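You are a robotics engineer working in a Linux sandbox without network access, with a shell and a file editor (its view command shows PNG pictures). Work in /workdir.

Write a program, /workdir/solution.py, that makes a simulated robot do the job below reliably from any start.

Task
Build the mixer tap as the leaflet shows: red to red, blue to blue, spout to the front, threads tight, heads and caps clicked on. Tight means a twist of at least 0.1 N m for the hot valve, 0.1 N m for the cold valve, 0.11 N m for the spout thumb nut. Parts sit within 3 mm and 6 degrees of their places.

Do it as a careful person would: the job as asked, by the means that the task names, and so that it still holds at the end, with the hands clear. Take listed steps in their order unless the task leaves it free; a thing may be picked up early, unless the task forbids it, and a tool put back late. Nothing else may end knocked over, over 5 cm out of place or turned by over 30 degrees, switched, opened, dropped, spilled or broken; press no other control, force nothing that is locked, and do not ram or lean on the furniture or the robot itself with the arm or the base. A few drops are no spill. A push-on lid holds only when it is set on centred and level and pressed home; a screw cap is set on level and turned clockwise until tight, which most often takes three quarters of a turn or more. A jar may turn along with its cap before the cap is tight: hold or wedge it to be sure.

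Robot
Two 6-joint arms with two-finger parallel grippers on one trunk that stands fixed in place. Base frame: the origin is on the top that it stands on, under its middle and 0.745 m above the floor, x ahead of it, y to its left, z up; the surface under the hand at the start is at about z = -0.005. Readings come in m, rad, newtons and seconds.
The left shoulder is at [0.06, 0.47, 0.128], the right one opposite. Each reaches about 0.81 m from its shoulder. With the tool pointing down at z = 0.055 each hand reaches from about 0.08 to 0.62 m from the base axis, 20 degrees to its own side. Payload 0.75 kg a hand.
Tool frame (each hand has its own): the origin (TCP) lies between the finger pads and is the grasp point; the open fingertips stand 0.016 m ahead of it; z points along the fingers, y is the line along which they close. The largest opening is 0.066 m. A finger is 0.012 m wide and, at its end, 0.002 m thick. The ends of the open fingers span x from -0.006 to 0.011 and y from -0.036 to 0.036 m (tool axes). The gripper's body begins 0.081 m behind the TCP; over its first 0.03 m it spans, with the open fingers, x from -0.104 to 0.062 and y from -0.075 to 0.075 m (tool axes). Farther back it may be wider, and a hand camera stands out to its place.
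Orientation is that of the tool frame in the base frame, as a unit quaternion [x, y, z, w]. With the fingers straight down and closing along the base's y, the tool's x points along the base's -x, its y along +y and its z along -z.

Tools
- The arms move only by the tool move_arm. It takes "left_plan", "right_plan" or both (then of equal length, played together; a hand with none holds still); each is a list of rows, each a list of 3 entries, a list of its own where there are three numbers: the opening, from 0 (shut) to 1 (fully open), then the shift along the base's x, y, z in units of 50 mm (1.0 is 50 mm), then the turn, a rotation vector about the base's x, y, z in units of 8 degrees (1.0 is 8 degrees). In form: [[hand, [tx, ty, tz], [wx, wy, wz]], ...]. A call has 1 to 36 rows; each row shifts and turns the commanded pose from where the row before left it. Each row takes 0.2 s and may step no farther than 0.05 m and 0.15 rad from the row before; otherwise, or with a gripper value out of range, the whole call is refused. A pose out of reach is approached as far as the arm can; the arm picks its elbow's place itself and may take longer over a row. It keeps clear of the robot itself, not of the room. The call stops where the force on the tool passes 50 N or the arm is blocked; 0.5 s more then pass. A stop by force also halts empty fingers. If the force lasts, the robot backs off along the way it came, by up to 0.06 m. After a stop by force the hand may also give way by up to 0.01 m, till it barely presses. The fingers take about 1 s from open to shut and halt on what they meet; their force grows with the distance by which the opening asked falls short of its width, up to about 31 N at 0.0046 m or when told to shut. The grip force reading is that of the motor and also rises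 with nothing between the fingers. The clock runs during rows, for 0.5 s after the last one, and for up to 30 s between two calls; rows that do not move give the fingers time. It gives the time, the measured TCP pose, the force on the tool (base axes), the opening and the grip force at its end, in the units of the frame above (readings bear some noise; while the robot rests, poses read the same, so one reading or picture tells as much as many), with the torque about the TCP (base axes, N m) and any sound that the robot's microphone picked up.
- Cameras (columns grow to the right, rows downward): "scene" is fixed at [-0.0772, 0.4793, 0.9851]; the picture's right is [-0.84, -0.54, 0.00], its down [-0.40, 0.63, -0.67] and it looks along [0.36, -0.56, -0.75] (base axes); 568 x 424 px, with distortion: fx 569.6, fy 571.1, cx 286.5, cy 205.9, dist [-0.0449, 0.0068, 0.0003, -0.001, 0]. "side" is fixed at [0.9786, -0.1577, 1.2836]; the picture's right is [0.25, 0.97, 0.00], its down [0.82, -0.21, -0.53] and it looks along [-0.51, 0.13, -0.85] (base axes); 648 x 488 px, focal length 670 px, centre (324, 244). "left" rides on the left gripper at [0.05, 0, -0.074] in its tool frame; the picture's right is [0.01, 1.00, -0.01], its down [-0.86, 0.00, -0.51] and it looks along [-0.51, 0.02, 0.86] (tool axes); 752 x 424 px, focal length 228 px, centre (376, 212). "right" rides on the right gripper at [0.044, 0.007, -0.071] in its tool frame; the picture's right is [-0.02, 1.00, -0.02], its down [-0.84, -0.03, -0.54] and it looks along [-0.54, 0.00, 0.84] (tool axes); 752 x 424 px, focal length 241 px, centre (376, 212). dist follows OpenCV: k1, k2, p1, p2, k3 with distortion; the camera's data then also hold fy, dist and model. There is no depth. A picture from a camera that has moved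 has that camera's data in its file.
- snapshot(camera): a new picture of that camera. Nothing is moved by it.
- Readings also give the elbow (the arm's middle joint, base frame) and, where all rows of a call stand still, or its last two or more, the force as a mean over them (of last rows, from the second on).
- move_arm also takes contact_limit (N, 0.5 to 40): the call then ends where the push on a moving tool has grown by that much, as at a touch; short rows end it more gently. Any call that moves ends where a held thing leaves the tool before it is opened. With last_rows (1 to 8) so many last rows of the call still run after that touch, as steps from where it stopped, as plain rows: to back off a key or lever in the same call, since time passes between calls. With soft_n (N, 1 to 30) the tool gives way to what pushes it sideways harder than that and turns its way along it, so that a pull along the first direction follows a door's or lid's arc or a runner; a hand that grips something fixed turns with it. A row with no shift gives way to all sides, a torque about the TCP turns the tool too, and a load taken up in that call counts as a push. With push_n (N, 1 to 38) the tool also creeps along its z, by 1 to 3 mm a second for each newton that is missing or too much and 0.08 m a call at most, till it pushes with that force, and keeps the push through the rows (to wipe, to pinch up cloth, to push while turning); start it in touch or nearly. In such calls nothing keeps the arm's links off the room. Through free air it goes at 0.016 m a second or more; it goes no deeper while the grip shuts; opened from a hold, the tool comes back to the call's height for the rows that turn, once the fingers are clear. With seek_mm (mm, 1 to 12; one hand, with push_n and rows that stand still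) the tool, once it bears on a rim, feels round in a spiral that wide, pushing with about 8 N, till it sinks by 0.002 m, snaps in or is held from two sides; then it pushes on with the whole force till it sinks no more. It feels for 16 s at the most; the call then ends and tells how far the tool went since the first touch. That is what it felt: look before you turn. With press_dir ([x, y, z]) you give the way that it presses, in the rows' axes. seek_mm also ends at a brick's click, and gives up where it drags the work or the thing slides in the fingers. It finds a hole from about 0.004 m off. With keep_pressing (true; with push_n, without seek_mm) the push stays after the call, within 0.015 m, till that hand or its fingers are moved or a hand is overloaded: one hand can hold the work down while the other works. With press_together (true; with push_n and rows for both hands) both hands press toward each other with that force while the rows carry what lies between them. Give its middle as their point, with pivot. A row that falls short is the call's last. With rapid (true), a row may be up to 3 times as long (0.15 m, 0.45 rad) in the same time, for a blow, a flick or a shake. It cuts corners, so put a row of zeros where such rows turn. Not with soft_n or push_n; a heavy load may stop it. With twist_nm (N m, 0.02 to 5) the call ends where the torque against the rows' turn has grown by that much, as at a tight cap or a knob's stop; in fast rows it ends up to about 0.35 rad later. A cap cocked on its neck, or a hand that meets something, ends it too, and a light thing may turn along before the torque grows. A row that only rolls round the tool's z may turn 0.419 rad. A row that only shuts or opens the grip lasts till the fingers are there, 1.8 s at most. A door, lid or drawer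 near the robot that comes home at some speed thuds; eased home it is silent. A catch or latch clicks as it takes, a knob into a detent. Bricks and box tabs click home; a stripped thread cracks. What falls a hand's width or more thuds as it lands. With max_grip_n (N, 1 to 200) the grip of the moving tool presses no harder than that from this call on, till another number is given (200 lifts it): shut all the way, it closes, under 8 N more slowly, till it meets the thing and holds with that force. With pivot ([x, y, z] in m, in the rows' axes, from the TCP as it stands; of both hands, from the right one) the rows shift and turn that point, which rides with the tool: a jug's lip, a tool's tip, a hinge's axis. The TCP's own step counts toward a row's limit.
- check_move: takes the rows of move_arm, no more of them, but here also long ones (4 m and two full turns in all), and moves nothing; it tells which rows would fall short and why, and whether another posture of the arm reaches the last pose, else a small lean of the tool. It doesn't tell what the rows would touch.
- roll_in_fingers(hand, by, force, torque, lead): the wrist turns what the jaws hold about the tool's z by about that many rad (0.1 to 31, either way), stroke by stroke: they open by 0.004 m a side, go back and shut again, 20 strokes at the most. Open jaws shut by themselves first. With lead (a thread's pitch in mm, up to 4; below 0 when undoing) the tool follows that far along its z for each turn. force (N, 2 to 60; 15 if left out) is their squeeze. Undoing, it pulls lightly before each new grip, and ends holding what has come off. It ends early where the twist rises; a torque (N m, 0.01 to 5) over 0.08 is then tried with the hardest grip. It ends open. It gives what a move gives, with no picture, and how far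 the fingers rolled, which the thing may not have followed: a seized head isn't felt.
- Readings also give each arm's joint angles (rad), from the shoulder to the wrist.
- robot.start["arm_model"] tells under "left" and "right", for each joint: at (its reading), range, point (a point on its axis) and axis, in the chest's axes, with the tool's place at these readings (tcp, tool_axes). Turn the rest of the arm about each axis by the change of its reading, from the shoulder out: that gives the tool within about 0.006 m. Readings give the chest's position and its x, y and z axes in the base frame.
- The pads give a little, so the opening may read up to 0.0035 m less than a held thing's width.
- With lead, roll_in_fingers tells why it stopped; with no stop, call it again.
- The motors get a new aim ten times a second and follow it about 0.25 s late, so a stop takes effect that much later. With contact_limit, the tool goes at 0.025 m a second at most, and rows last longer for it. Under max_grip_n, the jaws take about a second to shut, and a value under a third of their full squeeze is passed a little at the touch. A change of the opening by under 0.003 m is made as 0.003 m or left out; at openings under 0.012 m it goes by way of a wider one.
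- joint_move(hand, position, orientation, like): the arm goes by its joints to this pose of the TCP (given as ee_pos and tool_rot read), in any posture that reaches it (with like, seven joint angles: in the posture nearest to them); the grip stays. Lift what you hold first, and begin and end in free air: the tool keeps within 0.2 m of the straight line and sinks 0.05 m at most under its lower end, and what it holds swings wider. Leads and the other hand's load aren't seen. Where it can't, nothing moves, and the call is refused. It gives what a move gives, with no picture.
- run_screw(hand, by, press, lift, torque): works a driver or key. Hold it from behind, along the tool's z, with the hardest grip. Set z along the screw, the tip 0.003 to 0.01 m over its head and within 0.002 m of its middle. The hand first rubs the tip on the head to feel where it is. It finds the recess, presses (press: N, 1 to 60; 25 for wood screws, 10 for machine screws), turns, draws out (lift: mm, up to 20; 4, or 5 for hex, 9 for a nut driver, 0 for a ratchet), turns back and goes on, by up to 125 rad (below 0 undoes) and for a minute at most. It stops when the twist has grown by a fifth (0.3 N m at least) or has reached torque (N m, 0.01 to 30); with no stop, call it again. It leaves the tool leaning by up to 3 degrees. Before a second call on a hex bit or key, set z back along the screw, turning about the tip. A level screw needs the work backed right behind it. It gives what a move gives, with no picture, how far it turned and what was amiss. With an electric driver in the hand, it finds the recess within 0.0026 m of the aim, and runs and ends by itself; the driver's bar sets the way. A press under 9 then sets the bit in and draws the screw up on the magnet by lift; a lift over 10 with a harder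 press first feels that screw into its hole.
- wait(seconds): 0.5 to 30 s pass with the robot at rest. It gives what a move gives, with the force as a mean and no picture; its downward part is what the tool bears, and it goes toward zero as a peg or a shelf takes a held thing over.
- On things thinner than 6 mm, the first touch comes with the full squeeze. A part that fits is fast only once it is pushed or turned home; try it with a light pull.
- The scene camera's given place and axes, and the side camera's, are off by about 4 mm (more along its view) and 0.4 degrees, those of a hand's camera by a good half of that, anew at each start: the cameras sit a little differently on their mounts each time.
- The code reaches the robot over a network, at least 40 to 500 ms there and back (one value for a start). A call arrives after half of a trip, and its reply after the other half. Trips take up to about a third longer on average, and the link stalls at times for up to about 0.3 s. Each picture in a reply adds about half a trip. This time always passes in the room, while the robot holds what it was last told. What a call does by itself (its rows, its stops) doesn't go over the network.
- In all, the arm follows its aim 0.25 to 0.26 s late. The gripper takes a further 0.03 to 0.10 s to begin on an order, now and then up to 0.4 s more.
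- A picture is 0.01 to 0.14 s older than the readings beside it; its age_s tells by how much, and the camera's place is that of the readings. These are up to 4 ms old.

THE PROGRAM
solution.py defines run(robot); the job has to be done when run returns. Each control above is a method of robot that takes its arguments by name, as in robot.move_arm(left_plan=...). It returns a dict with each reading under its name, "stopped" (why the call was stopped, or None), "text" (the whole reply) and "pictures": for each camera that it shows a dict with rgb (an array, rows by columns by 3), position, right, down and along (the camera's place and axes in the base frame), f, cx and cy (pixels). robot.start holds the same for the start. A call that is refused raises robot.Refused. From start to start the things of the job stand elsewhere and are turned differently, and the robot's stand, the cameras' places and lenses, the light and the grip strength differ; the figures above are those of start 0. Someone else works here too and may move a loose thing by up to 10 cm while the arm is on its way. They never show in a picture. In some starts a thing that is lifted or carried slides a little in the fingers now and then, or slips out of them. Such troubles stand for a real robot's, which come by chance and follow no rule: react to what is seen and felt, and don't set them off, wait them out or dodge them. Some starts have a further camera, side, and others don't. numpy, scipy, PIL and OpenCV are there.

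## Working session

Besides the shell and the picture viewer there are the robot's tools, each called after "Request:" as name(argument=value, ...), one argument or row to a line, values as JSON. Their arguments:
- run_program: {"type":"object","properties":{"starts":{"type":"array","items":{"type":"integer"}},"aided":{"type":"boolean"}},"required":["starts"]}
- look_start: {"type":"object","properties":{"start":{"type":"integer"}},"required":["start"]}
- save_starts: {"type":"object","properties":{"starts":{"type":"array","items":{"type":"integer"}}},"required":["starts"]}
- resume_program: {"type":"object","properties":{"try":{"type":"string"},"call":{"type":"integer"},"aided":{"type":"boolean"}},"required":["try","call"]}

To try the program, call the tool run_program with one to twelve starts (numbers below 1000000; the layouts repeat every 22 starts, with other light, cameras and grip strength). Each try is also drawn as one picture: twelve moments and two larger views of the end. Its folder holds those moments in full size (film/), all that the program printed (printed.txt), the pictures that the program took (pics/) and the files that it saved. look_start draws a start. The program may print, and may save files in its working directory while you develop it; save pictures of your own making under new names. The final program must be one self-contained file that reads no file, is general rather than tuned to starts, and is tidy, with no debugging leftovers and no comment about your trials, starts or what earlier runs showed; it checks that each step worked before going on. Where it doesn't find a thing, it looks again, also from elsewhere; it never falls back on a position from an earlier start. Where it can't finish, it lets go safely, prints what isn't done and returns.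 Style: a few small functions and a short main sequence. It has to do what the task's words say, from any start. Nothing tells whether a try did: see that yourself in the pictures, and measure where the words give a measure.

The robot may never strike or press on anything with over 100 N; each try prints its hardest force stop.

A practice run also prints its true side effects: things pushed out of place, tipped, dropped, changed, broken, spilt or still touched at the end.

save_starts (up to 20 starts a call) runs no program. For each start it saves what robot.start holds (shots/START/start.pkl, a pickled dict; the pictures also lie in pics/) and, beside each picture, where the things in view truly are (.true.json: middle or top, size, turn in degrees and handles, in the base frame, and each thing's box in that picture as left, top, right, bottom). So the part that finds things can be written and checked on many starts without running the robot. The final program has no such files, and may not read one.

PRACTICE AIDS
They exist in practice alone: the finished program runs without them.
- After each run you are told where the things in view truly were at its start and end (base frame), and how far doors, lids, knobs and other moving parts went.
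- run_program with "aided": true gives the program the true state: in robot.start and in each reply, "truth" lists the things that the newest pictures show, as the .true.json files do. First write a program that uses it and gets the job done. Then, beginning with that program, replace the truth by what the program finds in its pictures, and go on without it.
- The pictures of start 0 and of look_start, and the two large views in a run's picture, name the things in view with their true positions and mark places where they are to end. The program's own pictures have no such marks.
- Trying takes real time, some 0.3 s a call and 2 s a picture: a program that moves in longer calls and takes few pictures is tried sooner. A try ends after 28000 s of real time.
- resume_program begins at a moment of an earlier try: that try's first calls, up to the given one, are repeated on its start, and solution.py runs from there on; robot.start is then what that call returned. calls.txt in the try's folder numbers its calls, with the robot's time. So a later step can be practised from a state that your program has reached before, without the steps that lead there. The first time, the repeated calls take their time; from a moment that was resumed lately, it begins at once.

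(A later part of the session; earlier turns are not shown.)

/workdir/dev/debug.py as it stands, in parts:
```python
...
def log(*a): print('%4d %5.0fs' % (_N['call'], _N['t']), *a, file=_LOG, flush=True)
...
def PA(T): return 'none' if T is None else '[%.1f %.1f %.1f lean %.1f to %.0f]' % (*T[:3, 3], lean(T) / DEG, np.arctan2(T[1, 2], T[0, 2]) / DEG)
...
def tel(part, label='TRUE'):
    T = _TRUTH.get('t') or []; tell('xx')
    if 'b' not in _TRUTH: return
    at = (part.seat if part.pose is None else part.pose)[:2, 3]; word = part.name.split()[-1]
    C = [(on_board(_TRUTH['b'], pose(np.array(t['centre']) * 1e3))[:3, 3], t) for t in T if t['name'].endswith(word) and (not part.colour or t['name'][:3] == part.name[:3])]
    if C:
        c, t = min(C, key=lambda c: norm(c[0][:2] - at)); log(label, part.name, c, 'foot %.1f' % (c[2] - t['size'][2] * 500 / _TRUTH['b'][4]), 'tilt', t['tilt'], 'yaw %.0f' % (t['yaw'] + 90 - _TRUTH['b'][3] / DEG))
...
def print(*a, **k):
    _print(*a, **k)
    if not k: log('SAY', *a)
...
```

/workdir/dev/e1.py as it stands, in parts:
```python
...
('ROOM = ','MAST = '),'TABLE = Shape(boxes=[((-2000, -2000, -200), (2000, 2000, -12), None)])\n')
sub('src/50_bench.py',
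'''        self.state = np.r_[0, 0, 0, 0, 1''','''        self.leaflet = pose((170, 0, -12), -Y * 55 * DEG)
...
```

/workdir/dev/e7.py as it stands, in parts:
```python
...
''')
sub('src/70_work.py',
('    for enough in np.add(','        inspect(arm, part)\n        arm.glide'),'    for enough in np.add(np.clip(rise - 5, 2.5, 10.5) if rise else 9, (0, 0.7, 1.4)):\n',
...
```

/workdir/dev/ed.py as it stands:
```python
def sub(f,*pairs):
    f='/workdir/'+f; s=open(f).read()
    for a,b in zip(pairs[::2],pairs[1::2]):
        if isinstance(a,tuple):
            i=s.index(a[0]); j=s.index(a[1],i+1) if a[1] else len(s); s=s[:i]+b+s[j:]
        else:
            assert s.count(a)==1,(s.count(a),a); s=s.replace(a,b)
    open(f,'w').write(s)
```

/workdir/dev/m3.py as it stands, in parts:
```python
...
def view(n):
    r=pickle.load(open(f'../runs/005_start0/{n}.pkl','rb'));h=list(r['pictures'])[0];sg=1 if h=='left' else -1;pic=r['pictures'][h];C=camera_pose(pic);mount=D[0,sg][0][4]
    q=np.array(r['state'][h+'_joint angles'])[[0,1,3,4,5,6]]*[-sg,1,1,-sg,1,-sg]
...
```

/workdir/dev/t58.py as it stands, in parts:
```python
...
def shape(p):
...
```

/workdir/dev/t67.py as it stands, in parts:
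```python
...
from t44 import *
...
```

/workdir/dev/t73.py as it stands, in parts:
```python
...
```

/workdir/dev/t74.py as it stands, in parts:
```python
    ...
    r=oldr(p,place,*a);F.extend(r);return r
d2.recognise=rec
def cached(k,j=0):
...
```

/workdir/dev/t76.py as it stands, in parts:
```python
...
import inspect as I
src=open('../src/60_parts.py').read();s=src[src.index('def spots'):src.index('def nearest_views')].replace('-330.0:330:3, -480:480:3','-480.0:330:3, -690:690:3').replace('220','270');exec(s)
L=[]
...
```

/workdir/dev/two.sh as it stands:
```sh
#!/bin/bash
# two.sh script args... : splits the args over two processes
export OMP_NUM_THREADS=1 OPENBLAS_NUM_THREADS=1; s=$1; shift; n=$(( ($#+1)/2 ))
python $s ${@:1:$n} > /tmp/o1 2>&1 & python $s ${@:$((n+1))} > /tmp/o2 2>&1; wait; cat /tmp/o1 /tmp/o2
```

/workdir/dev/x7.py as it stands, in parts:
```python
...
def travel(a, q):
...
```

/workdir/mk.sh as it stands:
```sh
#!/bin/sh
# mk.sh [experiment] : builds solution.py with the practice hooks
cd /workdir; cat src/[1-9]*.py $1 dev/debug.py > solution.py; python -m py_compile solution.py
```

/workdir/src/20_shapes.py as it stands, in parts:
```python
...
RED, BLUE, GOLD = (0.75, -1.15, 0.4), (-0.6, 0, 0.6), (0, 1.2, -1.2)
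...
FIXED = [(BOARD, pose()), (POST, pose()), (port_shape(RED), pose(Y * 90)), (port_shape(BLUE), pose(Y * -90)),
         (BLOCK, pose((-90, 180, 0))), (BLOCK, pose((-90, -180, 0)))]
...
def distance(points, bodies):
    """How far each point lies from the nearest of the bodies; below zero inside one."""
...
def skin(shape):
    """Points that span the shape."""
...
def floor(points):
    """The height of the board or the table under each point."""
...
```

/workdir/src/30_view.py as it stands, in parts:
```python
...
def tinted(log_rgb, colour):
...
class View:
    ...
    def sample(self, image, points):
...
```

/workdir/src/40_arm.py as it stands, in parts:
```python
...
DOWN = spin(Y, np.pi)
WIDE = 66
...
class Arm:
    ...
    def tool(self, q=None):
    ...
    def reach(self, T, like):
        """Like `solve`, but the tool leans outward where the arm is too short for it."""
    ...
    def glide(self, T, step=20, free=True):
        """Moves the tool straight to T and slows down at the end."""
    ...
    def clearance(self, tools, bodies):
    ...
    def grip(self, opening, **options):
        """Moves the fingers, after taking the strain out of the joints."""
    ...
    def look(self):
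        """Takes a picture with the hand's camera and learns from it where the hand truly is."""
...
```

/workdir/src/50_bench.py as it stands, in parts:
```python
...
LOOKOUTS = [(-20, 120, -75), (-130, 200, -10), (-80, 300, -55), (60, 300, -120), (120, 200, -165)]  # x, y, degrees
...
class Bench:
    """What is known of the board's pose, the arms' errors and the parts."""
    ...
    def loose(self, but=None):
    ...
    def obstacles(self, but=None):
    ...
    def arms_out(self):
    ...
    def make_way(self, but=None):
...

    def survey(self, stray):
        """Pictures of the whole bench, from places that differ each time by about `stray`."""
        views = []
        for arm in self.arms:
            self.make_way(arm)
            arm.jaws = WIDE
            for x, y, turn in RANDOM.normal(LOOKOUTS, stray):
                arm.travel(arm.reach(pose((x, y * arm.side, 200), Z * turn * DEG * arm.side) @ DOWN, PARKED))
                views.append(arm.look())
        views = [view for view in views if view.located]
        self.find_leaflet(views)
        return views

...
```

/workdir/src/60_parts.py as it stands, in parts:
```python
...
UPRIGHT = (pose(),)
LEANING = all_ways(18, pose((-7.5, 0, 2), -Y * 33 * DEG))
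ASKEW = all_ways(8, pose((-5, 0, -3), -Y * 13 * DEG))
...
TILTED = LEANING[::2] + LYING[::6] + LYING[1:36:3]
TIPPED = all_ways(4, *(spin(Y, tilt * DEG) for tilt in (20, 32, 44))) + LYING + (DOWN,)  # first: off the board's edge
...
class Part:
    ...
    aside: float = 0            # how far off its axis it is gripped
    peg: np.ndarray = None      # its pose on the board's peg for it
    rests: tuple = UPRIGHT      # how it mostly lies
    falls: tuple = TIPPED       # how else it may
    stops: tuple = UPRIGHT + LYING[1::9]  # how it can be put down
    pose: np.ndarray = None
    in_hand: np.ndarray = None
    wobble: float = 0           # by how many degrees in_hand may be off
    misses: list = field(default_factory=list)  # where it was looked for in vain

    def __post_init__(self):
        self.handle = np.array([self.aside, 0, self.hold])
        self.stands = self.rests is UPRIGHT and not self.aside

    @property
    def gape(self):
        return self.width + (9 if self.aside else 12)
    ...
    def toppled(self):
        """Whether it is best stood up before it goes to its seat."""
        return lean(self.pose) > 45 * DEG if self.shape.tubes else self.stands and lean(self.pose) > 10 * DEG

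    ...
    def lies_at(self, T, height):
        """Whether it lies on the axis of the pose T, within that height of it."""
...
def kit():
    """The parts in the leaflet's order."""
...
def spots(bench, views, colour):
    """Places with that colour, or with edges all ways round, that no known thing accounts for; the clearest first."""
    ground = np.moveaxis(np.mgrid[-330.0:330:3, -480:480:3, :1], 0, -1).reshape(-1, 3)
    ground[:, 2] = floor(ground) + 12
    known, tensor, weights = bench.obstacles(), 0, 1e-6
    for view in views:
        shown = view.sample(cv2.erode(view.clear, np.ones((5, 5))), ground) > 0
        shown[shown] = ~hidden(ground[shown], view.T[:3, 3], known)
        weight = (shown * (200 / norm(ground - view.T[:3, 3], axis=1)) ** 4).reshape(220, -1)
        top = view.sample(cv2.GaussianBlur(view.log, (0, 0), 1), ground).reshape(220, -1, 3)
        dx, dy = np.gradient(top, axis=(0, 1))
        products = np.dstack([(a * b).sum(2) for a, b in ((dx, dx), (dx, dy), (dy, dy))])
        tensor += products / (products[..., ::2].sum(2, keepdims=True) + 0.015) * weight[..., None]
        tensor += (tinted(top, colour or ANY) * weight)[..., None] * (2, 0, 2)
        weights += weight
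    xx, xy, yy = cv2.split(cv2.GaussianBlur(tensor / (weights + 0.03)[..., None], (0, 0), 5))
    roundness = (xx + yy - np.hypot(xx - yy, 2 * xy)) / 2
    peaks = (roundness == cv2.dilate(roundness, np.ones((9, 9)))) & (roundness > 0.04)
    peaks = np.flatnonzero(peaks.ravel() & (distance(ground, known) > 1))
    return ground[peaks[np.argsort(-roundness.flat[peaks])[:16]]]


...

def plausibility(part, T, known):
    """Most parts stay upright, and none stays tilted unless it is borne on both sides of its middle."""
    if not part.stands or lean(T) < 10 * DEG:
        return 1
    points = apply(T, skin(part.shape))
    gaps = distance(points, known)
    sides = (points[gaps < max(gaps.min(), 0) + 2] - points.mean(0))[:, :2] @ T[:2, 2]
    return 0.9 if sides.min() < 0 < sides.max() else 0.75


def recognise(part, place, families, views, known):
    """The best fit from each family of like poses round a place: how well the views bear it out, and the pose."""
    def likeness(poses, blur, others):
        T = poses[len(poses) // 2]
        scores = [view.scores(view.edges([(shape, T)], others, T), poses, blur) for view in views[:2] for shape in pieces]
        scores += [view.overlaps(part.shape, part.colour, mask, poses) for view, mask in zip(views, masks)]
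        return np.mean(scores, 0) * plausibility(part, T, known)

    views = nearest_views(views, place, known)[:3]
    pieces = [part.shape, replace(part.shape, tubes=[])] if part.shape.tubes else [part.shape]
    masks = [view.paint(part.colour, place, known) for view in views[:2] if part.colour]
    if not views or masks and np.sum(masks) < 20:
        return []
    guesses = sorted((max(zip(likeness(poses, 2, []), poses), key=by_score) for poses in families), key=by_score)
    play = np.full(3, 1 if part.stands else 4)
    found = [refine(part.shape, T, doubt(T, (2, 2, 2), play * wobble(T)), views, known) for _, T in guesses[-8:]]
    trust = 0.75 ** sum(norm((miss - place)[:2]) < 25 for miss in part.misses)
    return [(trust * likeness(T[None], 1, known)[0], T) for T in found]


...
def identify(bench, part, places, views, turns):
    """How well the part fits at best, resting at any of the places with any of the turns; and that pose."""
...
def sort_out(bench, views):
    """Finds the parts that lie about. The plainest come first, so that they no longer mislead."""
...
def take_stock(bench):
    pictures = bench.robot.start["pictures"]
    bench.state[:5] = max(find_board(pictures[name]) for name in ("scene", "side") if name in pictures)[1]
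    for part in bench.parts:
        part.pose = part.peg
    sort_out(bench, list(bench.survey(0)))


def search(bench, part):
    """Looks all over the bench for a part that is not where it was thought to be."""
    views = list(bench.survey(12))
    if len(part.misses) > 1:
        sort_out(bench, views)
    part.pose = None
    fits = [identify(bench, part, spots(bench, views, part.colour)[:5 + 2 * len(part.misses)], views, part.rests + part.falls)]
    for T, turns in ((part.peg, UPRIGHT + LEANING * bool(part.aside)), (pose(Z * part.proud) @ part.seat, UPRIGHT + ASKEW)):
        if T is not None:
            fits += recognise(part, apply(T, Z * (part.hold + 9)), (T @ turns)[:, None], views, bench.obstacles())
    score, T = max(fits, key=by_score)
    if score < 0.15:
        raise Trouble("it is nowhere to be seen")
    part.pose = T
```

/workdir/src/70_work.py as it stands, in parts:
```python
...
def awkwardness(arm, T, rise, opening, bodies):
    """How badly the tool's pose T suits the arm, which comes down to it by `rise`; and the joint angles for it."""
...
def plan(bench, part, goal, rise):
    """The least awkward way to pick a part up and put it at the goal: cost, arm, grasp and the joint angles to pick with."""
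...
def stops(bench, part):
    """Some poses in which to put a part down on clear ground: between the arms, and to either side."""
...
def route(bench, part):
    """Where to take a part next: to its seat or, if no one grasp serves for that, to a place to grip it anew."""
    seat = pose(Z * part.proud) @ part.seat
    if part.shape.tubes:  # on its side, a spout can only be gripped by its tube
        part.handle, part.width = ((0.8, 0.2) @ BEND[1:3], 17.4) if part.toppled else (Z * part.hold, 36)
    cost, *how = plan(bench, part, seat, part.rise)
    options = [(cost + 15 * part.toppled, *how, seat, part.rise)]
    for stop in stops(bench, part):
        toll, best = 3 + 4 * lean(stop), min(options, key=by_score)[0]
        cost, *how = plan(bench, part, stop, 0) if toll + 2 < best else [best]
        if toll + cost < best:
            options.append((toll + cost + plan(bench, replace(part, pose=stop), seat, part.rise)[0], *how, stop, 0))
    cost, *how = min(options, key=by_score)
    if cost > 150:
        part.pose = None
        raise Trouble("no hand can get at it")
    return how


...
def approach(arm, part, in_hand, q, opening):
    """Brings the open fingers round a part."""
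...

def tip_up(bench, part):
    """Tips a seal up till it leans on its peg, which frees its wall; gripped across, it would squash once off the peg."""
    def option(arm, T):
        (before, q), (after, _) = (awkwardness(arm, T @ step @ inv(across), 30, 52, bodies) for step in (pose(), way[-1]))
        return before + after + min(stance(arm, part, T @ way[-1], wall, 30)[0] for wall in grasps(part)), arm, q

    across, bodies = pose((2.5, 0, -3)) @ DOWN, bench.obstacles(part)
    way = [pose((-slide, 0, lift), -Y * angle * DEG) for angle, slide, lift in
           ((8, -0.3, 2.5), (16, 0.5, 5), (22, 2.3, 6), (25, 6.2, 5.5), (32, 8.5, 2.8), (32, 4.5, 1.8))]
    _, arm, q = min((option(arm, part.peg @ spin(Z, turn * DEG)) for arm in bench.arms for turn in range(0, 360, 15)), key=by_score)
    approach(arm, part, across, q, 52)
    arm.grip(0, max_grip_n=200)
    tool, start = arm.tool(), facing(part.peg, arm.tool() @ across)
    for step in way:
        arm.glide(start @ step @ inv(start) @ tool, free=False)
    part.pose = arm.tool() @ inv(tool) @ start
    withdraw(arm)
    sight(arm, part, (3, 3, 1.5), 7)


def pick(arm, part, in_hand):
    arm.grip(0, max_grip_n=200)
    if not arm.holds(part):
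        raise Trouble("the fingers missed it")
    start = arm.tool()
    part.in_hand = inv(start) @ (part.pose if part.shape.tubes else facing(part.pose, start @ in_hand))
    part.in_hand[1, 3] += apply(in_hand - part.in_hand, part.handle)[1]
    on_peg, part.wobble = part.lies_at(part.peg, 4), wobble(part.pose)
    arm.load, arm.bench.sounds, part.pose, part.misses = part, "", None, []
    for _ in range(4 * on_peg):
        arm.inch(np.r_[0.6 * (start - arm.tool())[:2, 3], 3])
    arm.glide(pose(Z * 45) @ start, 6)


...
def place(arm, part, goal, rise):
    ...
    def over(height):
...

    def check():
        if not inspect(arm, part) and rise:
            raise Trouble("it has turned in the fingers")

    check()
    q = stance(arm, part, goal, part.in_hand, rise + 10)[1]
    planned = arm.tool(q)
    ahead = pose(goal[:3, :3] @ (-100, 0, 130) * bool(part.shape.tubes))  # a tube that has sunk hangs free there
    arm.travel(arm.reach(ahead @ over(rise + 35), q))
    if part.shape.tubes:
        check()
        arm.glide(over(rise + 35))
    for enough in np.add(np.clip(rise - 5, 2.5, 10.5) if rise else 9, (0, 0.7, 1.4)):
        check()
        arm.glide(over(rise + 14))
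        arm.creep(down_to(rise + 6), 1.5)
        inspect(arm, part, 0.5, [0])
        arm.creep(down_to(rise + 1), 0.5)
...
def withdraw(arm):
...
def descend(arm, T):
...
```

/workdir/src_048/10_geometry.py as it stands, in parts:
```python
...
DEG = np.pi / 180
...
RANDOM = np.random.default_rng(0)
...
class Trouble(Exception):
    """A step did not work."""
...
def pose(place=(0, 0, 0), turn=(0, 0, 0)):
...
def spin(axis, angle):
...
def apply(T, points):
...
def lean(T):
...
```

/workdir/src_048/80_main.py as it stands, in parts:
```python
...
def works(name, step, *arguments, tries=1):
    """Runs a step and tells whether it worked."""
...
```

View /workdir/v/a.png

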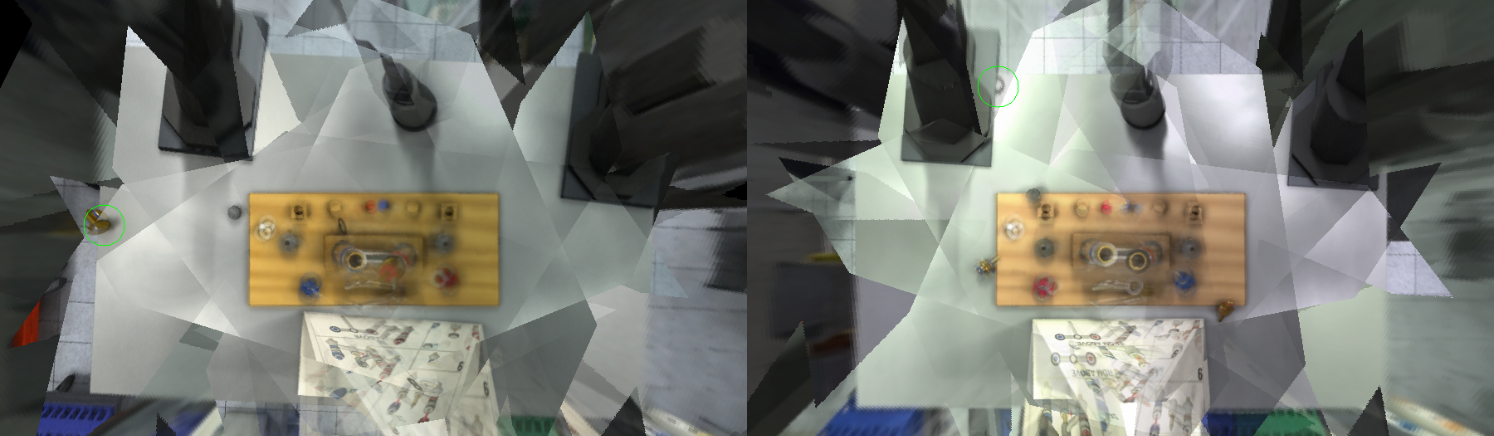

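```bash
cd /workdir/dev && python - <<'E'
from ed import sub
sub('src/60_parts.py','np.mgrid[-330.0:330:3, -480:480:3, :1]','np.mgrid[-390.0:330:3, -660:660:3, :1]','** 4).reshape(220, -1)','** 4).reshape(240, -1)','ground).reshape(220, -1, 3)','ground).reshape(240, -1, 3)',
('def plausibility','def recognise('),'''def plausibility(part, T, view, known):
    """A part shows no colour but its own, mostly stays upright, and is tilted only where it is borne on both sides."""
    points = apply(T, skin(part.shape))
    stain = max(tinted(view.sample(view.log, points), colour).mean() for colour in {RED, BLUE} - {part.colour})
    if part.shape.tubes or not replace(part, pose=T).toppled:
        return 1 - 0.6 * stain
    gaps = distance(points, known)
    sides = (points[gaps < max(gaps.min(), 0) + 2] - points.mean(0))[:, :2] @ T[:2, 2]
    return (1 - 0.6 * stain) * (0.9 if sides.min() < 0 < sides.max() and part.falls is TIPPED else 0.75)


''','plausibility(part, T, known)','plausibility(part, T, views[0], known)',
'if self.shape.tubes else self.stands and lean','if self.shape.tubes or self.aside else self.stands and lean',
'    sort_out(bench, list(bench.survey(0)))','    sort_out(bench, bench.survey(LOOKOUTS))',
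('def search(',''),'''def likeliest(bench, part, places, views):
    """The pose that fits best: on the part's peg, on its seat, or at one of the places, of which the first count most."""
    fits = [(0.15, None)]
    for T, turns in ((part.peg, UPRIGHT + LEANING * bool(part.aside)), (pose(Z * part.proud) @ part.seat, UPRIGHT + ASKEW)):
        if T is not None:
            fits += recognise(part, apply(T, Z * (part.hold + 9)), (T @ turns)[:, None], views, bench.obstacles())
    for place, trust in zip(places, 0.95 ** np.arange(len(places))):
        if max(fits, key=by_score)[0] < 0.75 * trust ** 2:
            score, T = identify(bench, part, place[None], views, part.rests + part.falls)
            fits.append((trust * score, T))
    _, T = max(fits, key=by_score)
    if T is None:
        raise Trouble("it is nowhere to be seen")
    return T


def look_closer(bench, place):
    """Pictures of a place from three sides, each from as near as a hand gets with ease."""
    def option(arm, height, turn):
        cost, q = awkwardness(arm, pose(place + Z * height, Z * turn * DEG) @ DOWN, 0, WIDE, bench.obstacles())
        return cost + 0.02 * height - (arm in bench.arms_out()), arm, q

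    views = []
    for turns in np.arange(0, 360, 40).reshape(3, 3):
        cost, arm, q = min((option(*way) for way in product(bench.arms, (80, 140, 200), turns)), key=by_score)
        if cost < 15:
            bench.make_way(arm)
            arm.travel(q)
            views.append(arm.look())
    return [view for view in views if view.located]


def search(bench, part):
    """Looks all over the bench for a part that is not where it was thought to be; every third time, farther out."""
    part.searches += 1
    views = bench.survey(RANDOM.normal(LOOKOUTS, 12) * (1, 1 if part.searches % 3 else 1.6, 1))
    if len(part.misses) > 1:
        sort_out(bench, views)
    part.pose = None
    place = apply(likeliest(bench, part, spots(bench, views, part.colour), views), Z * skin(part.shape).mean(0))
    place[2] = max(place[2], floor(place) + 12)
    part.pose = likeliest(bench, part, [place], views + look_closer(bench, place))
''','    misses: list','    searches: int = 0\n    misses: list')
sub('src/50_bench.py','''    def survey(self, stray):
        """Pictures of the whole bench, from places that differ each time by about `stray`."""''','''    def survey(self, lookouts):
        """Pictures of the whole bench, from both hands."""''','RANDOM.normal(LOOKOUTS, stray)','lookouts')
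sub('src/70_work.py','''    ahead = pose(goal[:3, :3] @ (-100, 0, 130) * bool(part.shape.tubes))  # a tube that has sunk hangs free there
    arm.travel(arm.reach(ahead @ over(rise + 35), q))
''','''    ahead = pose((-100, 0, 130), Y * 0.7 * (not rise)) if part.shape.tubes else pose()  # a sunken tube hangs free there
    arm.travel(arm.reach(goal @ ahead @ inv(goal) @ over(rise + 35), q))
''','def pick(','''def tip_over(bench, part):
    """Strokes a ring that stands on its edge over, toward the side with more room."""
    def option(arm, turn):
        T = pose(middle + Z * 8, Z * (np.arctan2(axis[1], axis[0]) + turn * DEG)) @ DOWN
        return *awkwardness(arm, T, 40, 30, bodies), arm, T

    middle, axis, bodies = part.pose[:3, 3], part.pose[:3, 2] * (1, 1, 0), bench.obstacles(part)
    _, q, arm, T = min((option(arm, turn) for arm in bench.arms for turn in (-90, 90)), key=by_score)
    bench.make_way(arm)
    arm.jaws = 30
    arm.travel(arm.reach(pose(Z * 40) @ T, q))
    descend(arm, T)
    arm.glide(pose(45 * max(axis, -axis, key=lambda way: distance(middle + way * 30, bodies))) @ T, 6, free=False)
    part.pose = None
    withdraw(arm)


def pick(''','''        tip_up(bench, part)
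''','''        tip_up(bench, part)
    elif part.falls is TILTED and lean(part.pose) > 50 * DEG:
        tip_over(bench, part)
''')
E
sed -i 's/^d2.recognise=rec/d2.recognise=rec;d2.look_closer=lambda *a:[]/' t74.py; time ./two.sh t74.py 8 16 37 38 54 20 24 5 10 2 3 6 9 15 36 70 27 66; cat t39.py
```

```text
8 spout [142.6  88.9   9.1] 90 OK  true 0.49 [143.   87.   11.8] 90 false 0.44 [176.6  86.2  17.6] 82 30s
16 cold valve [ -56.8 -648.     1.4] 105 OK  true 0.34 [ -55.3 -649.7    1.1] 105 false - 16s
37 hot shroud [-65.8 235.5  21.4] 90 OK  true 0.46 [-62.4 235.3  21.9] 90 false 0.37 [152.  165.4   6.7] 21 14s
38 hot shroud [-61.8 235.7  21.4] 90 OK  true 0.51 [-62.4 234.8  21.8] 89 false 0.36 [165.2 254.8   1.9] 0 13s
54 hot cap [-150.8   16.1   -1.1] 90 BAD true - false 0.71 [-148.6   15.9   -3.5] 0 12s
20 thumb nut [-111.4 -343.8   -2.7] 0 OK  true 0.55 [-111.9 -345.6   -2.4] 0 false 0.45 [-111.8 -345.2   -3.2] 21 12s
24 hot seal [-128.7   75.2   18.6] 90 OK  true 0.68 [-128.4   76.9   19.5] 89 false 0.47 [-75.8 179.4  12.6] 51 11s
5 cold seal [ -2.5 -83.4  96.8] 15 OK  true 0.59 [ -1.7 -84.2  98.1] 12 false 0.37 [-83.6 203.8  17.8] 104 10s
10 hot seal [ 3.4 93.3 97.8] 11 OK  true 0.68 [ 3.8 93.3 97.7] 7 noroom false 0.43 [-119.4  244.    11.2] 31 10s
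2 hot valve [165.9 193.1   9.7] 62 OK  true 0.55 [166.1 192.4  10.9] 69 false 0.38 [152.8 175.2  -0. ] 109 16s
3 cold valve [ 156.4 -254.2    9.4] 62 OK  true 0.57 [ 154.5 -255.3    9.1] 61 false 0.38 [ 146.4 -235.2   -1.4] 111 12s
6 hot valve [-49.6 166.7  12.4] 105 OK  true 0.34 [-48.7 166.9  13. ] 103 false 0.30 [-52.7 147.4  15.3] 92 18s
9 hot valve [-141.3  176.2    4.2] 91 OK  true 0.53 [-141.8  174.9    7.6] 101 false 0.37 [-163.3  172.3    8.3] 87 13s
15 hot valve [-127.5  240.9   12.6] 105 OK  true 0.43 [-129.8  240.5   14.1] 98 false 0.32 [-88.8 260.9  16.4] 98 13s
36 hot valve [-169.8  237.2    0.9] 105 OK  true 0.67 [-170.8  238.    -0.4] 104 false 0.40 [-171.7  218.6    6.4] 84 17s
70 cold cap [ -0.5 -89.5 157.3] 0 OK  true 0.43 [ -0.6 -90.7 157.7] 0 noroom false - 10s
27 cold valve [  0.  -89.6 117.4] 0 OK  true 0.51 [ -0.2 -89.7 117.5] 2 noroom false - 11s
66 hot valve [-62.7 211.7  21.5] 62 OK  true 0.45 [-61.6 214.4  20.9] 75 false 0.38 [-77.3 229.2  12.3] 105 18s
# offline stock-taking on recorded first surveys
from t22 import *
seen=set();old=identify;S={}
def identify(b,p,P,*a):
    r=old(b,p,P,*a);S.setdefault(p.name,[]).append('%.2f'%r[0]+('' if r[1] is None else '(%d:%.0f)'%min(enumerate(norm(P[:,:2]-apply(r[1],Z*p.hold)[:2],axis=1)),key=itemgetter(1))));return r
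import d2;d2.identify=identify
for run in sorted(glob.glob('/workdir/runs/'+sys.argv[2]+'*'))[::-1][int(sys.argv[1])::2]:
    b,V=offline(run,range(1,11));t0=time.time();S.clear()
    for p in b.parts: p.pose=p.peg
    for v in V:
        try: tb=true_board(v.d['truth'])
        except IndexError: pass
    tr=[(t['name'],on_board(tb,pose(np.array(t['centre'])*1e3))[:3,3]) for v in V for t in v.d['truth']]
    b.find_leaflet(V);sort_out(b,V);out=[]
    for p in b.parts:
        if p.peg is None:
            C=[c for n,c in tr if n.split()[-1]==p.name.split()[-1] and (not p.colour or n[:3]==p.name[:3])]
            out.append('/'.join(S[p.name]))
            if p.pose is None or not C: out.append('NONE '+p.name);continue
            m=apply(p.pose,Z*skin(p.shape)[:,2].max()/2);e=min(norm((m-c)[:2]) for c in C)
            if e>6: out.append('BAD %s %.0f'%(p.name,e))
    print(run[-11:],*out,'%.0fs'%(time.time()-t0))
real	2m15.681s
user	4m21.989s
sys	0m2.043s
```

```bash
cd /workdir/dev && cat > t77.py <<'E'
from t74 import *
for k in map(int,sys.argv[1:]):
    c,b,p,V=cached(k);b.survey=lambda s:V;search(b,p);print(k,p.name,PA(p.pose))
    for a in b.arms: a.failures=[]
    for i in range(3):
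        t=time.time()
        try: r=route(b,p)
        except Trouble as e: print('  ',e);break
        print('  ',r[0].name,'%.1f'%plan(b,p,r[3],r[4])[0],'hand',PA(DOWN@r[1]),'to',PA(r[3]),'tool lean %.0f'%(lean(r[0].tool(r[2])@DOWN)/DEG),'%.0fs'%(time.time()-t));p.pose=r[3]
        if r[4]: break
E
./two.sh t77.py 29 43 51 53 37 8; export OMP_NUM_THREADS=1; python t39.py 0 04[89] > /tmp/o1 & python t39.py 1 04[89] > /tmp/o2; wait; cat /tmp/o1 /tmp/o2 | sed -E 's/\([0-9]+:[0-9]+\)//g'
```

```text
29 cold head [279.5 -284.7 19.8 lean 178.1 to 14 head -180]
   right 5.3 hand [-10.0 0.0 21.0 lean 150.0 to 0 head 180] to [-220.0 25.0 10.7 lean 88.0 to 90 head 90] tool lean 31 39s
   left 0.9 hand [12.3 0.0 10.6 lean 100.0 to 180 head 180] to [20.6 249.4 22.7 lean 88.0 to 135 head 135] tool lean 12 59s
   left 0.9 hand [12.3 0.0 10.6 lean 100.0 to 180 head 180] to [20.6 249.4 22.7 lean 88.0 to 135 head 135] tool lean 12 44s
43 cold head [-14.8 -215.8 32.2 lean 178.6 to 38 head -180]
   right 5.0 hand [9.0 0.0 17.6 lean 130.0 to 180 head 180] to [90.6 -180.6 22.7 lean 88.0 to 135 head 135] tool lean 51 43s
   right 1.1 hand [12.3 0.0 10.6 lean 100.0 to 180 head 180] to [90.6 -159.4 22.7 lean 88.0 to -135 head -135] tool lean 12 43s
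   right 7.4 hand [-14.0 0.0 -1.6 lean 50.0 to 0 head 0] to [80.0 -170.0 0.0 lean 0.0 to 0 head 0] tool lean 40 40s
51 cold head [-255.1 -93.5 20.1 lean 178.1 to 140 head 180]
   right 4.5 hand [7.1 0.0 19.5 lean 140.0 to 180 head 180] to [70.6 -250.6 22.7 lean 88.0 to 135 head 135] tool lean 42 57s
   right 4.7 hand [-15.5 0.0 0.5 lean 60.0 to 0 head 0] to [60.0 -240.0 0.0 lean 0.0 to 0 head 0] tool lean 28 10s
   right 0.8 hand [0.1 0.0 -6.8 lean 10.0 to 180 head 0] to [0.0 -90.0 127.0 lean 0.0 to 0 head 0] tool lean 10 3s
53 cold head [59.9 -239.8 32.2 lean 178.6 to 108 head -180]
   right 4.6 hand [7.1 0.0 19.5 lean 140.0 to 180 head 180] to [70.6 -250.6 22.7 lean 88.0 to 135 head 135] tool lean 41 51s
   right 4.7 hand [-15.5 0.0 0.5 lean 60.0 to 0 head 0] to [60.0 -240.0 0.0 lean 0.0 to 0 head 0] tool lean 28 11s
   right 0.8 hand [0.1 0.0 -6.8 lean 10.0 to 180 head 0] to [0.0 -90.0 127.0 lean 0.0 to 0 head 0] tool lean 10 3s
37 hot shroud [-69.7 227.2 22.1 lean 90.4 to 48 head -133]
   left 4.7 hand [-11.7 0.0 -0.7 lean 50.0 to 0 head 0] to [120.0 360.0 -12.0 lean 0.0 to 0 head 0] tool lean 40 11s
   left 0.9 hand [-2.5 0.0 -5.0 lean 0.0 to 180 head 0] to [0.0 90.0 99.4 lean 0.0 to 0 head 0] tool lean 0 3s
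8 spout [74.6 108.5 16.3 lean 90.3 to -83 head -173]
   right 47.2 hand [-67.8 4.3 0.7 lean 48.7 to -62 head -165] to [35.1 -192.9 8.9 lean 13.0 to 150 head -30] tool lean 44 6s
   right 0.6 hand [6.4 0.0 -15.4 lean 20.0 to 180 head 0] to [0.0 0.0 94.6 lean 0.0 to 0 head 0] tool lean 7 1s
Still running in the background as job /tmp/bash_jobs.1000/4cd5e9eb0e49 (pid 15089).
```

```bash
cd /workdir/dev && sleep 100; cat /tmp/bash_jobs.1000/4cd5e9eb0e49/stdout | tail -12; python - <<'E'
from ed import sub
sub('src/70_work.py','''        toll, best = 3 + 4 * lean(stop), min(options, key=by_score)[0]
''','''        there = replace(part, pose=stop)
        toll, best = 3 + 4 * lean(stop) + 15 * there.toppled, min(options, key=by_score)[0]
''','plan(bench, replace(part, pose=stop), seat','plan(bench, there, seat')
E
cat > x8.py <<'E'

# practice only: topples parts over the board, to exercise the recovery
_R = np.random.default_rng()
def topple(bench, part):
    while part.aside and part.lies_at(part.peg, 4): tip_up(bench, part)
    goal = stops(bench, part)[0] if not part.shape.tubes else stops(bench, part)[_R.integers(3)]
    _, arm, in_hand, q = plan(bench, part, goal, 0)
    approach(arm, part, in_hand, q, part.gape); pick(arm, part, in_hand)
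    p = goal[:3, 3] * (1, 1, 0) + (20, 0, 0); o = []
    for t in range(0, 360, 20):
        T = pose(p + Z * (75 if part.aside or part.shape.tubes else 55), Z * t * DEG) @ spin(X if part.aside or part.shape.tubes else Y, (55 if part.aside or part.shape.tubes else -65) * DEG) @ DOWN
        o.append(awkwardness(arm, T, 30, part.gape, bench.obstacles(part)) + (arm.clearance([T], bench.loose(part) + FIXED[1:]),))
    arm.travel(min(o, key=lambda o: o[0] + 5 * (o[2] < 10))[1])
    arm.grip(arm.opening + 10); arm.load = None; arm.look(); log('SAY TEST DROP', part.name); tel(part)
    for _ in range(5):
        if not works(part.name, move, bench, part): works(part.name, recover, bench, part, tries=2)
        if part.pose is not None and not part.toppled: break
    log('DONE', part.name, PA(part.pose)); tel(part, 'FINAL')
    if part.pose is not None and not part.toppled:
        home = HOME[part.name] if not part.aside and not part.shape.tubes else stops(bench, part)[-1]
        c, arm, in_hand, q = plan(bench, part, home, 0)
        if c < 30: approach(arm, part, in_hand, q, part.gape); pick(arm, part, in_hand); place(arm, part, home, 0)
HOME = {}
def run(robot):
    bench = Bench(robot, kit()); take_stock(bench); HOME.update({p.name: p.pose for p in bench.parts}); k = _R.integers(2)
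    for i in (8 + k, 6 + k, 12, 4 + k, 9 - k, 11):
        for a in bench.arms: a.failures = []
        if not works('test', topple, bench, bench.parts[i]): works('test', recover, bench, bench.parts[i], tries=2)
    bench.make_way()
E
cd .. && ./mk.sh dev/x8.py
```

```text
   right 4.7 hand [-15.5 0.0 0.5 lean 60.0 to 0 head 0] to [60.0 -240.0 0.0 lean 0.0 to 0 head 0] tool lean 28 10s
   right 0.8 hand [0.1 0.0 -6.8 lean 10.0 to 180 head 0] to [0.0 -90.0 127.0 lean 0.0 to 0 head 0] tool lean 10 3s
53 cold head [59.9 -239.8 32.2 lean 178.6 to 108 head -180]
   right 4.6 hand [7.1 0.0 19.5 lean 140.0 to 180 head 180] to [70.6 -250.6 22.7 lean 88.0 to 135 head 135] tool lean 41 51s
   right 4.7 hand [-15.5 0.0 0.5 lean 60.0 to 0 head 0] to [60.0 -240.0 0.0 lean 0.0 to 0 head 0] tool lean 28 11s
   right 0.8 hand [0.1 0.0 -6.8 lean 10.0 to 180 head 0] to [0.0 -90.0 127.0 lean 0.0 to 0 head 0] tool lean 10 3s
37 hot shroud [-69.7 227.2 22.1 lean 90.4 to 48 head -133]
   left 4.7 hand [-11.7 0.0 -0.7 lean 50.0 to 0 head 0] to [120.0 360.0 -12.0 lean 0.0 to 0 head 0] tool lean 40 11s
   left 0.9 hand [-2.5 0.0 -5.0 lean 0.0 to 180 head 0] to [0.0 90.0 99.4 lean 0.0 to 0 head 0] tool lean 0 3s
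8 spout [74.6 108.5 16.3 lean 90.3 to -83 head -173]
   right 47.2 hand [-67.8 4.3 0.7 lean 48.7 to -62 head -165] to [35.1 -192.9 8.9 lean 13.0 to 150 head -30] tool lean 44 6s
   right 0.6 hand [6.4 0.0 -15.4 lean 20.0 to 180 head 0] to [0.0 0.0 94.6 lean 0.0 to 0 head 0] tool lean 7 1s
```

```bash
for i in $(seq 50); do [ -f /tmp/bash_jobs.1000/4cd5e9eb0e49/rc ] && break; sleep 5; done; tail -12 /tmp/bash_jobs.1000/4cd5e9eb0e49/stdout
```

```text
049_start53 0.50 0.44 0.73 0.69 0.69 0.66 0.85 0.81 0.56 65s
049_start51 0.45 0.46 0.74 0.73 0.72 0.66 0.75 0.89 0.42 69s
049_start49 0.51 0.57 0.74 0.69 0.72 0.68 0.81 0.84 0.47 67s
048_start47 0.51 0.61 0.65 0.62 0.74 0.66 0.84 0.89 0.69 65s
048_start42 0.56 0.55 0.71 0.70 0.75 0.64 0.89 0.85 0.65 57s
048_start39 0.55 0.52 0.60 0.60 0.76 0.69 0.91 0.82 0.48 58s
049_start52 0.55 0.53 0.73 0.61 0.73 0.63 0.92 0.83 0.48 67s
049_start50 0.66 0.56 0.72 0.65 0.74 0.67 0.87 0.88 0.53 76s
049_start48 0.45 0.54 0.74 0.71 0.72 0.69 0.77 0.80 0.69 62s
048_start43 0.57 0.45 0.67 0.63 0.72 0.63 0.90 0.83 0.50 59s
048_start40 0.61 0.52 0.76 0.66 0.71 0.64 0.85 0.84 0.59 58s
048_start23 0.62 0.62 0.75 0.68 0.74 0.69 0.86 0.88 0.61 56s
```

Request:
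run_program(
  starts=[1,4,9,15],
  aided=true,
)

```text
start 1: the program ran to its end; ended at 1369 s after 823 calls; force stops 0; side effects: none; picture: runs/050_start1/film.png
truly, at the start (base frame, m): valve seal middle [0.095, 0.063, 0.013], turned 101.0 degrees; valve shroud middle [0.197, 0.138, 0.014], turned -42.0 degrees; valve seal middle [0.101, -0.141, 0.013], turned -89.0 degrees; valve shroud middle [0.181, -0.205, 0.014], turned -106.0 degrees; spout bearing middle [0.156, -0.302, 0.014], turned 94.0 degrees; swivel spout middle [0.301, -0.038, 0.034], turned 2.0 degrees; hot valve middle [0.125, 0.257, 0.016], turned 110.0 degrees; hot tap head middle [0.272, 0.123, 0.019], turned 130.0 degrees; hot index cap middle [0.095, -0.02, 0.011], turned -120.0 degrees; cold valve middle [0.313, -0.352, 0.007], turned -47.0 degrees; cold tap head middle [0.273, -0.237, 0.019], turned 99.0 degrees; cold index cap middle [0.099, -0.071, 0.011], turned -60.0 degrees; spout thumb nut middle [0.099, -0.321, 0.012], turned 27.0 degrees
truly, at the end (base frame, m): valve seal middle [0.209, -0.013, 0.013], turned 113.0 degrees; valve shroud middle [0.288, 0.082, 0.014], turned -84.0 degrees; valve seal middle [0.259, -0.21, 0.013], turned -80.0 degrees; valve shroud middle [0.34, -0.254, 0.014], turned -91.0 degrees; spout bearing middle [0.352, -0.357, 0.014], turned 111.0 degrees; swivel spout middle [0.412, -0.069, 0.034], turned -2.0 degrees; hot valve middle [0.14, 0.226, 0.004], turned 147.0 degrees; hot tap head middle [0.366, 0.083, 0.019], turned -158.0 degrees; hot index cap middle [0.214, -0.09, 0.011], turned 34.0 degrees; cold valve middle [0.382, -0.412, 0.004], turned -82.0 degrees; cold tap head middle [0.431, -0.269, 0.019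], turned 110.0 degrees; cold index cap middle [0.399, -0.469, 0.002], turned -88.0 degrees; spout thumb nut middle [0.043, -0.17, 0.0], turned -45.0 degrees
hot head: it is not where it should be
test: it is not where it should be
cold cap: it is nowhere to be seen
cold cap: something is in the hand's way
cold cap: stopped in row 3 (right hand): the arm was blocked (arm near the robot's body); the commanded pose is now the measured one
test: it is not where it should be

start 4: the program ran to its end; ended at 1443 s after 858 calls; force stops 0; side effects: none; picture: runs/050_start4/film.png
truly, at the start (base frame, m): valve seal middle [0.216, 0.036, 0.013], turned -85.0 degrees; valve shroud middle [0.289, 0.111, 0.014], turned 132.0 degrees; valve seal middle [0.229, -0.158, 0.013], turned 80.0 degrees; valve shroud middle [0.316, -0.254, 0.014], turned 98.0 degrees; spout bearing middle [0.289, -0.312, 0.013], turned 84.0 degrees; swivel spout middle [0.417, -0.053, 0.033], turned 4.0 degrees; hot valve middle [0.18, 0.172, 0.015], turned 146.0 degrees; hot tap head middle [0.375, 0.126, 0.019], turned -84.0 degrees; hot index cap middle [0.222, -0.081, 0.011], turned 12.0 degrees; cold valve middle [0.403, -0.375, 0.004], turned -77.0 degrees; cold tap head middle [0.419, -0.202, 0.019], turned 12.0 degrees; cold index cap middle [0.214, -0.029, 0.011], turned -88.0 degrees; spout thumb nut middle [0.291, -0.388, 0.0], turned -151.0 degrees; mixer body middle [0.32, -0.055, 0.076], turned -86.0 degrees
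truly, at the end (base frame, m): valve seal middle [0.215, 0.036, 0.013], turned -85.0 degrees; valve shroud middle [0.287, 0.11, 0.014], turned 131.0 degrees; valve seal middle [0.229, -0.158, 0.013], turned 80.0 degrees; valve shroud middle [0.316, -0.254, 0.014], turned 98.0 degrees; spout bearing middle [0.289, -0.312, 0.013], turned 84.0 degrees; swivel spout middle [0.094, 0.039, 0.011], turned -114.0 degrees; hot valve middle [0.179, 0.173, 0.015], turned 147.0 degrees; hot tap head middle [0.375, 0.126, 0.019], turned -144.0 degrees; hot index cap middle [0.22, -0.08, 0.011], turned -6.0 degrees; cold valve middle [0.403, -0.375, 0.004], turned -77.0 degrees; cold tap head middle [0.419, -0.202, 0.019], turned 12.0 degrees; cold index cap middle [0.214, -0.028, 0.011], turned 138.0 degrees; spout thumb nut middle [0.29, -0.39, 0.0], turned -143.0 degrees
hot head: it is not where it should be
spout: it is not where it should be
test: the fingers missed it

start 9: the program ran to its end; ended at 1244 s after 694 calls; force stops 0; side effects: none; picture: runs/050_start9/film.png
truly, at the start (base frame, m): valve seal middle [0.24, 0.044, 0.018], turned 86.0 degrees; valve shroud middle [0.34, 0.131, 0.019], turned 130.0 degrees; valve seal middle [0.238, -0.145, 0.018], turned 95.0 degrees; valve shroud middle [0.311, -0.224, 0.019], turned -101.0 degrees; spout bearing middle [0.285, -0.299, 0.019], turned 109.0 degrees; swivel spout middle [0.428, -0.057, 0.038], turned -1.0 degrees; hot valve middle [0.193, 0.12, 0.013], turned -121.0 degrees; hot tap head middle [0.422, -0.233, 0.024], turned -19.0 degrees; hot index cap middle [0.231, -0.027, 0.016], turned 151.0 degrees; cold valve middle [0.342, -0.286, 0.021], turned 125.0 degrees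; cold tap head middle [0.424, 0.085, 0.024], turned 21.0 degrees; cold index cap middle [0.237, -0.061, 0.016], turned 115.0 degrees; spout thumb nut middle [0.255, -0.373, 0.006], turned -142.0 degrees; mixer body middle [0.334, -0.051, 0.08], turned -90.0 degrees; mixer tap board middle [0.334, -0.051, 0.019], turned -90.0 degrees
truly, at the end (base frame, m): 
test: it is not where it should be
cold shroud: something is in the hand's way
cold shroud: no hand can get at it
test: it is not where it should be
spout: the fingers missed it
spout: the fingers missed it
spout: the fingers missed it
spout: the fingers missed it

start 15: the program ran to its end; ended at 1534 s after 922 calls; force stops 0; side effects: none; picture: runs/050_start15/film.png
truly, at the start (base frame, m): valve seal middle [0.115, 0.074, 0.016], turned -121.0 degrees; valve shroud middle [0.288, 0.117, 0.017], turned 80.0 degrees; valve seal middle [0.096, -0.115, 0.016], turned -108.0 degrees; valve shroud middle [0.209, -0.254, 0.017], turned -168.0 degrees; spout bearing middle [0.128, -0.274, 0.016], turned 68.0 degrees; swivel spout middle [0.296, -0.045, 0.036], turned -6.0 degrees; hot valve middle [0.22, 0.238, 0.018], turned 96.0 degrees; hot tap head middle [0.282, -0.212, 0.022], turned 37.0 degrees; hot index cap middle [0.11, 0.02, 0.014], turned 179.0 degrees; cold valve middle [0.037, -0.222, 0.01], turned 128.0 degrees; cold tap head middle [0.255, 0.168, 0.022], turned -98.0 degrees; cold index cap middle [0.13, -0.019, 0.014], turned -127.0 degrees; spout thumb nut middle [0.259, -0.322, 0.015], turned -144.0 degrees; mixer tap leaflet middle [0.446, -0.099, 0.128], turned -96.0 degrees; mixer body middle [0.201, -0.03, 0.078], turned -96.0 degrees
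truly, at the end (base frame, m): 
hot head: it is not where it should be
test: it is not where it should be
spout: no hand can get at it
spout: no hand can get at it
```

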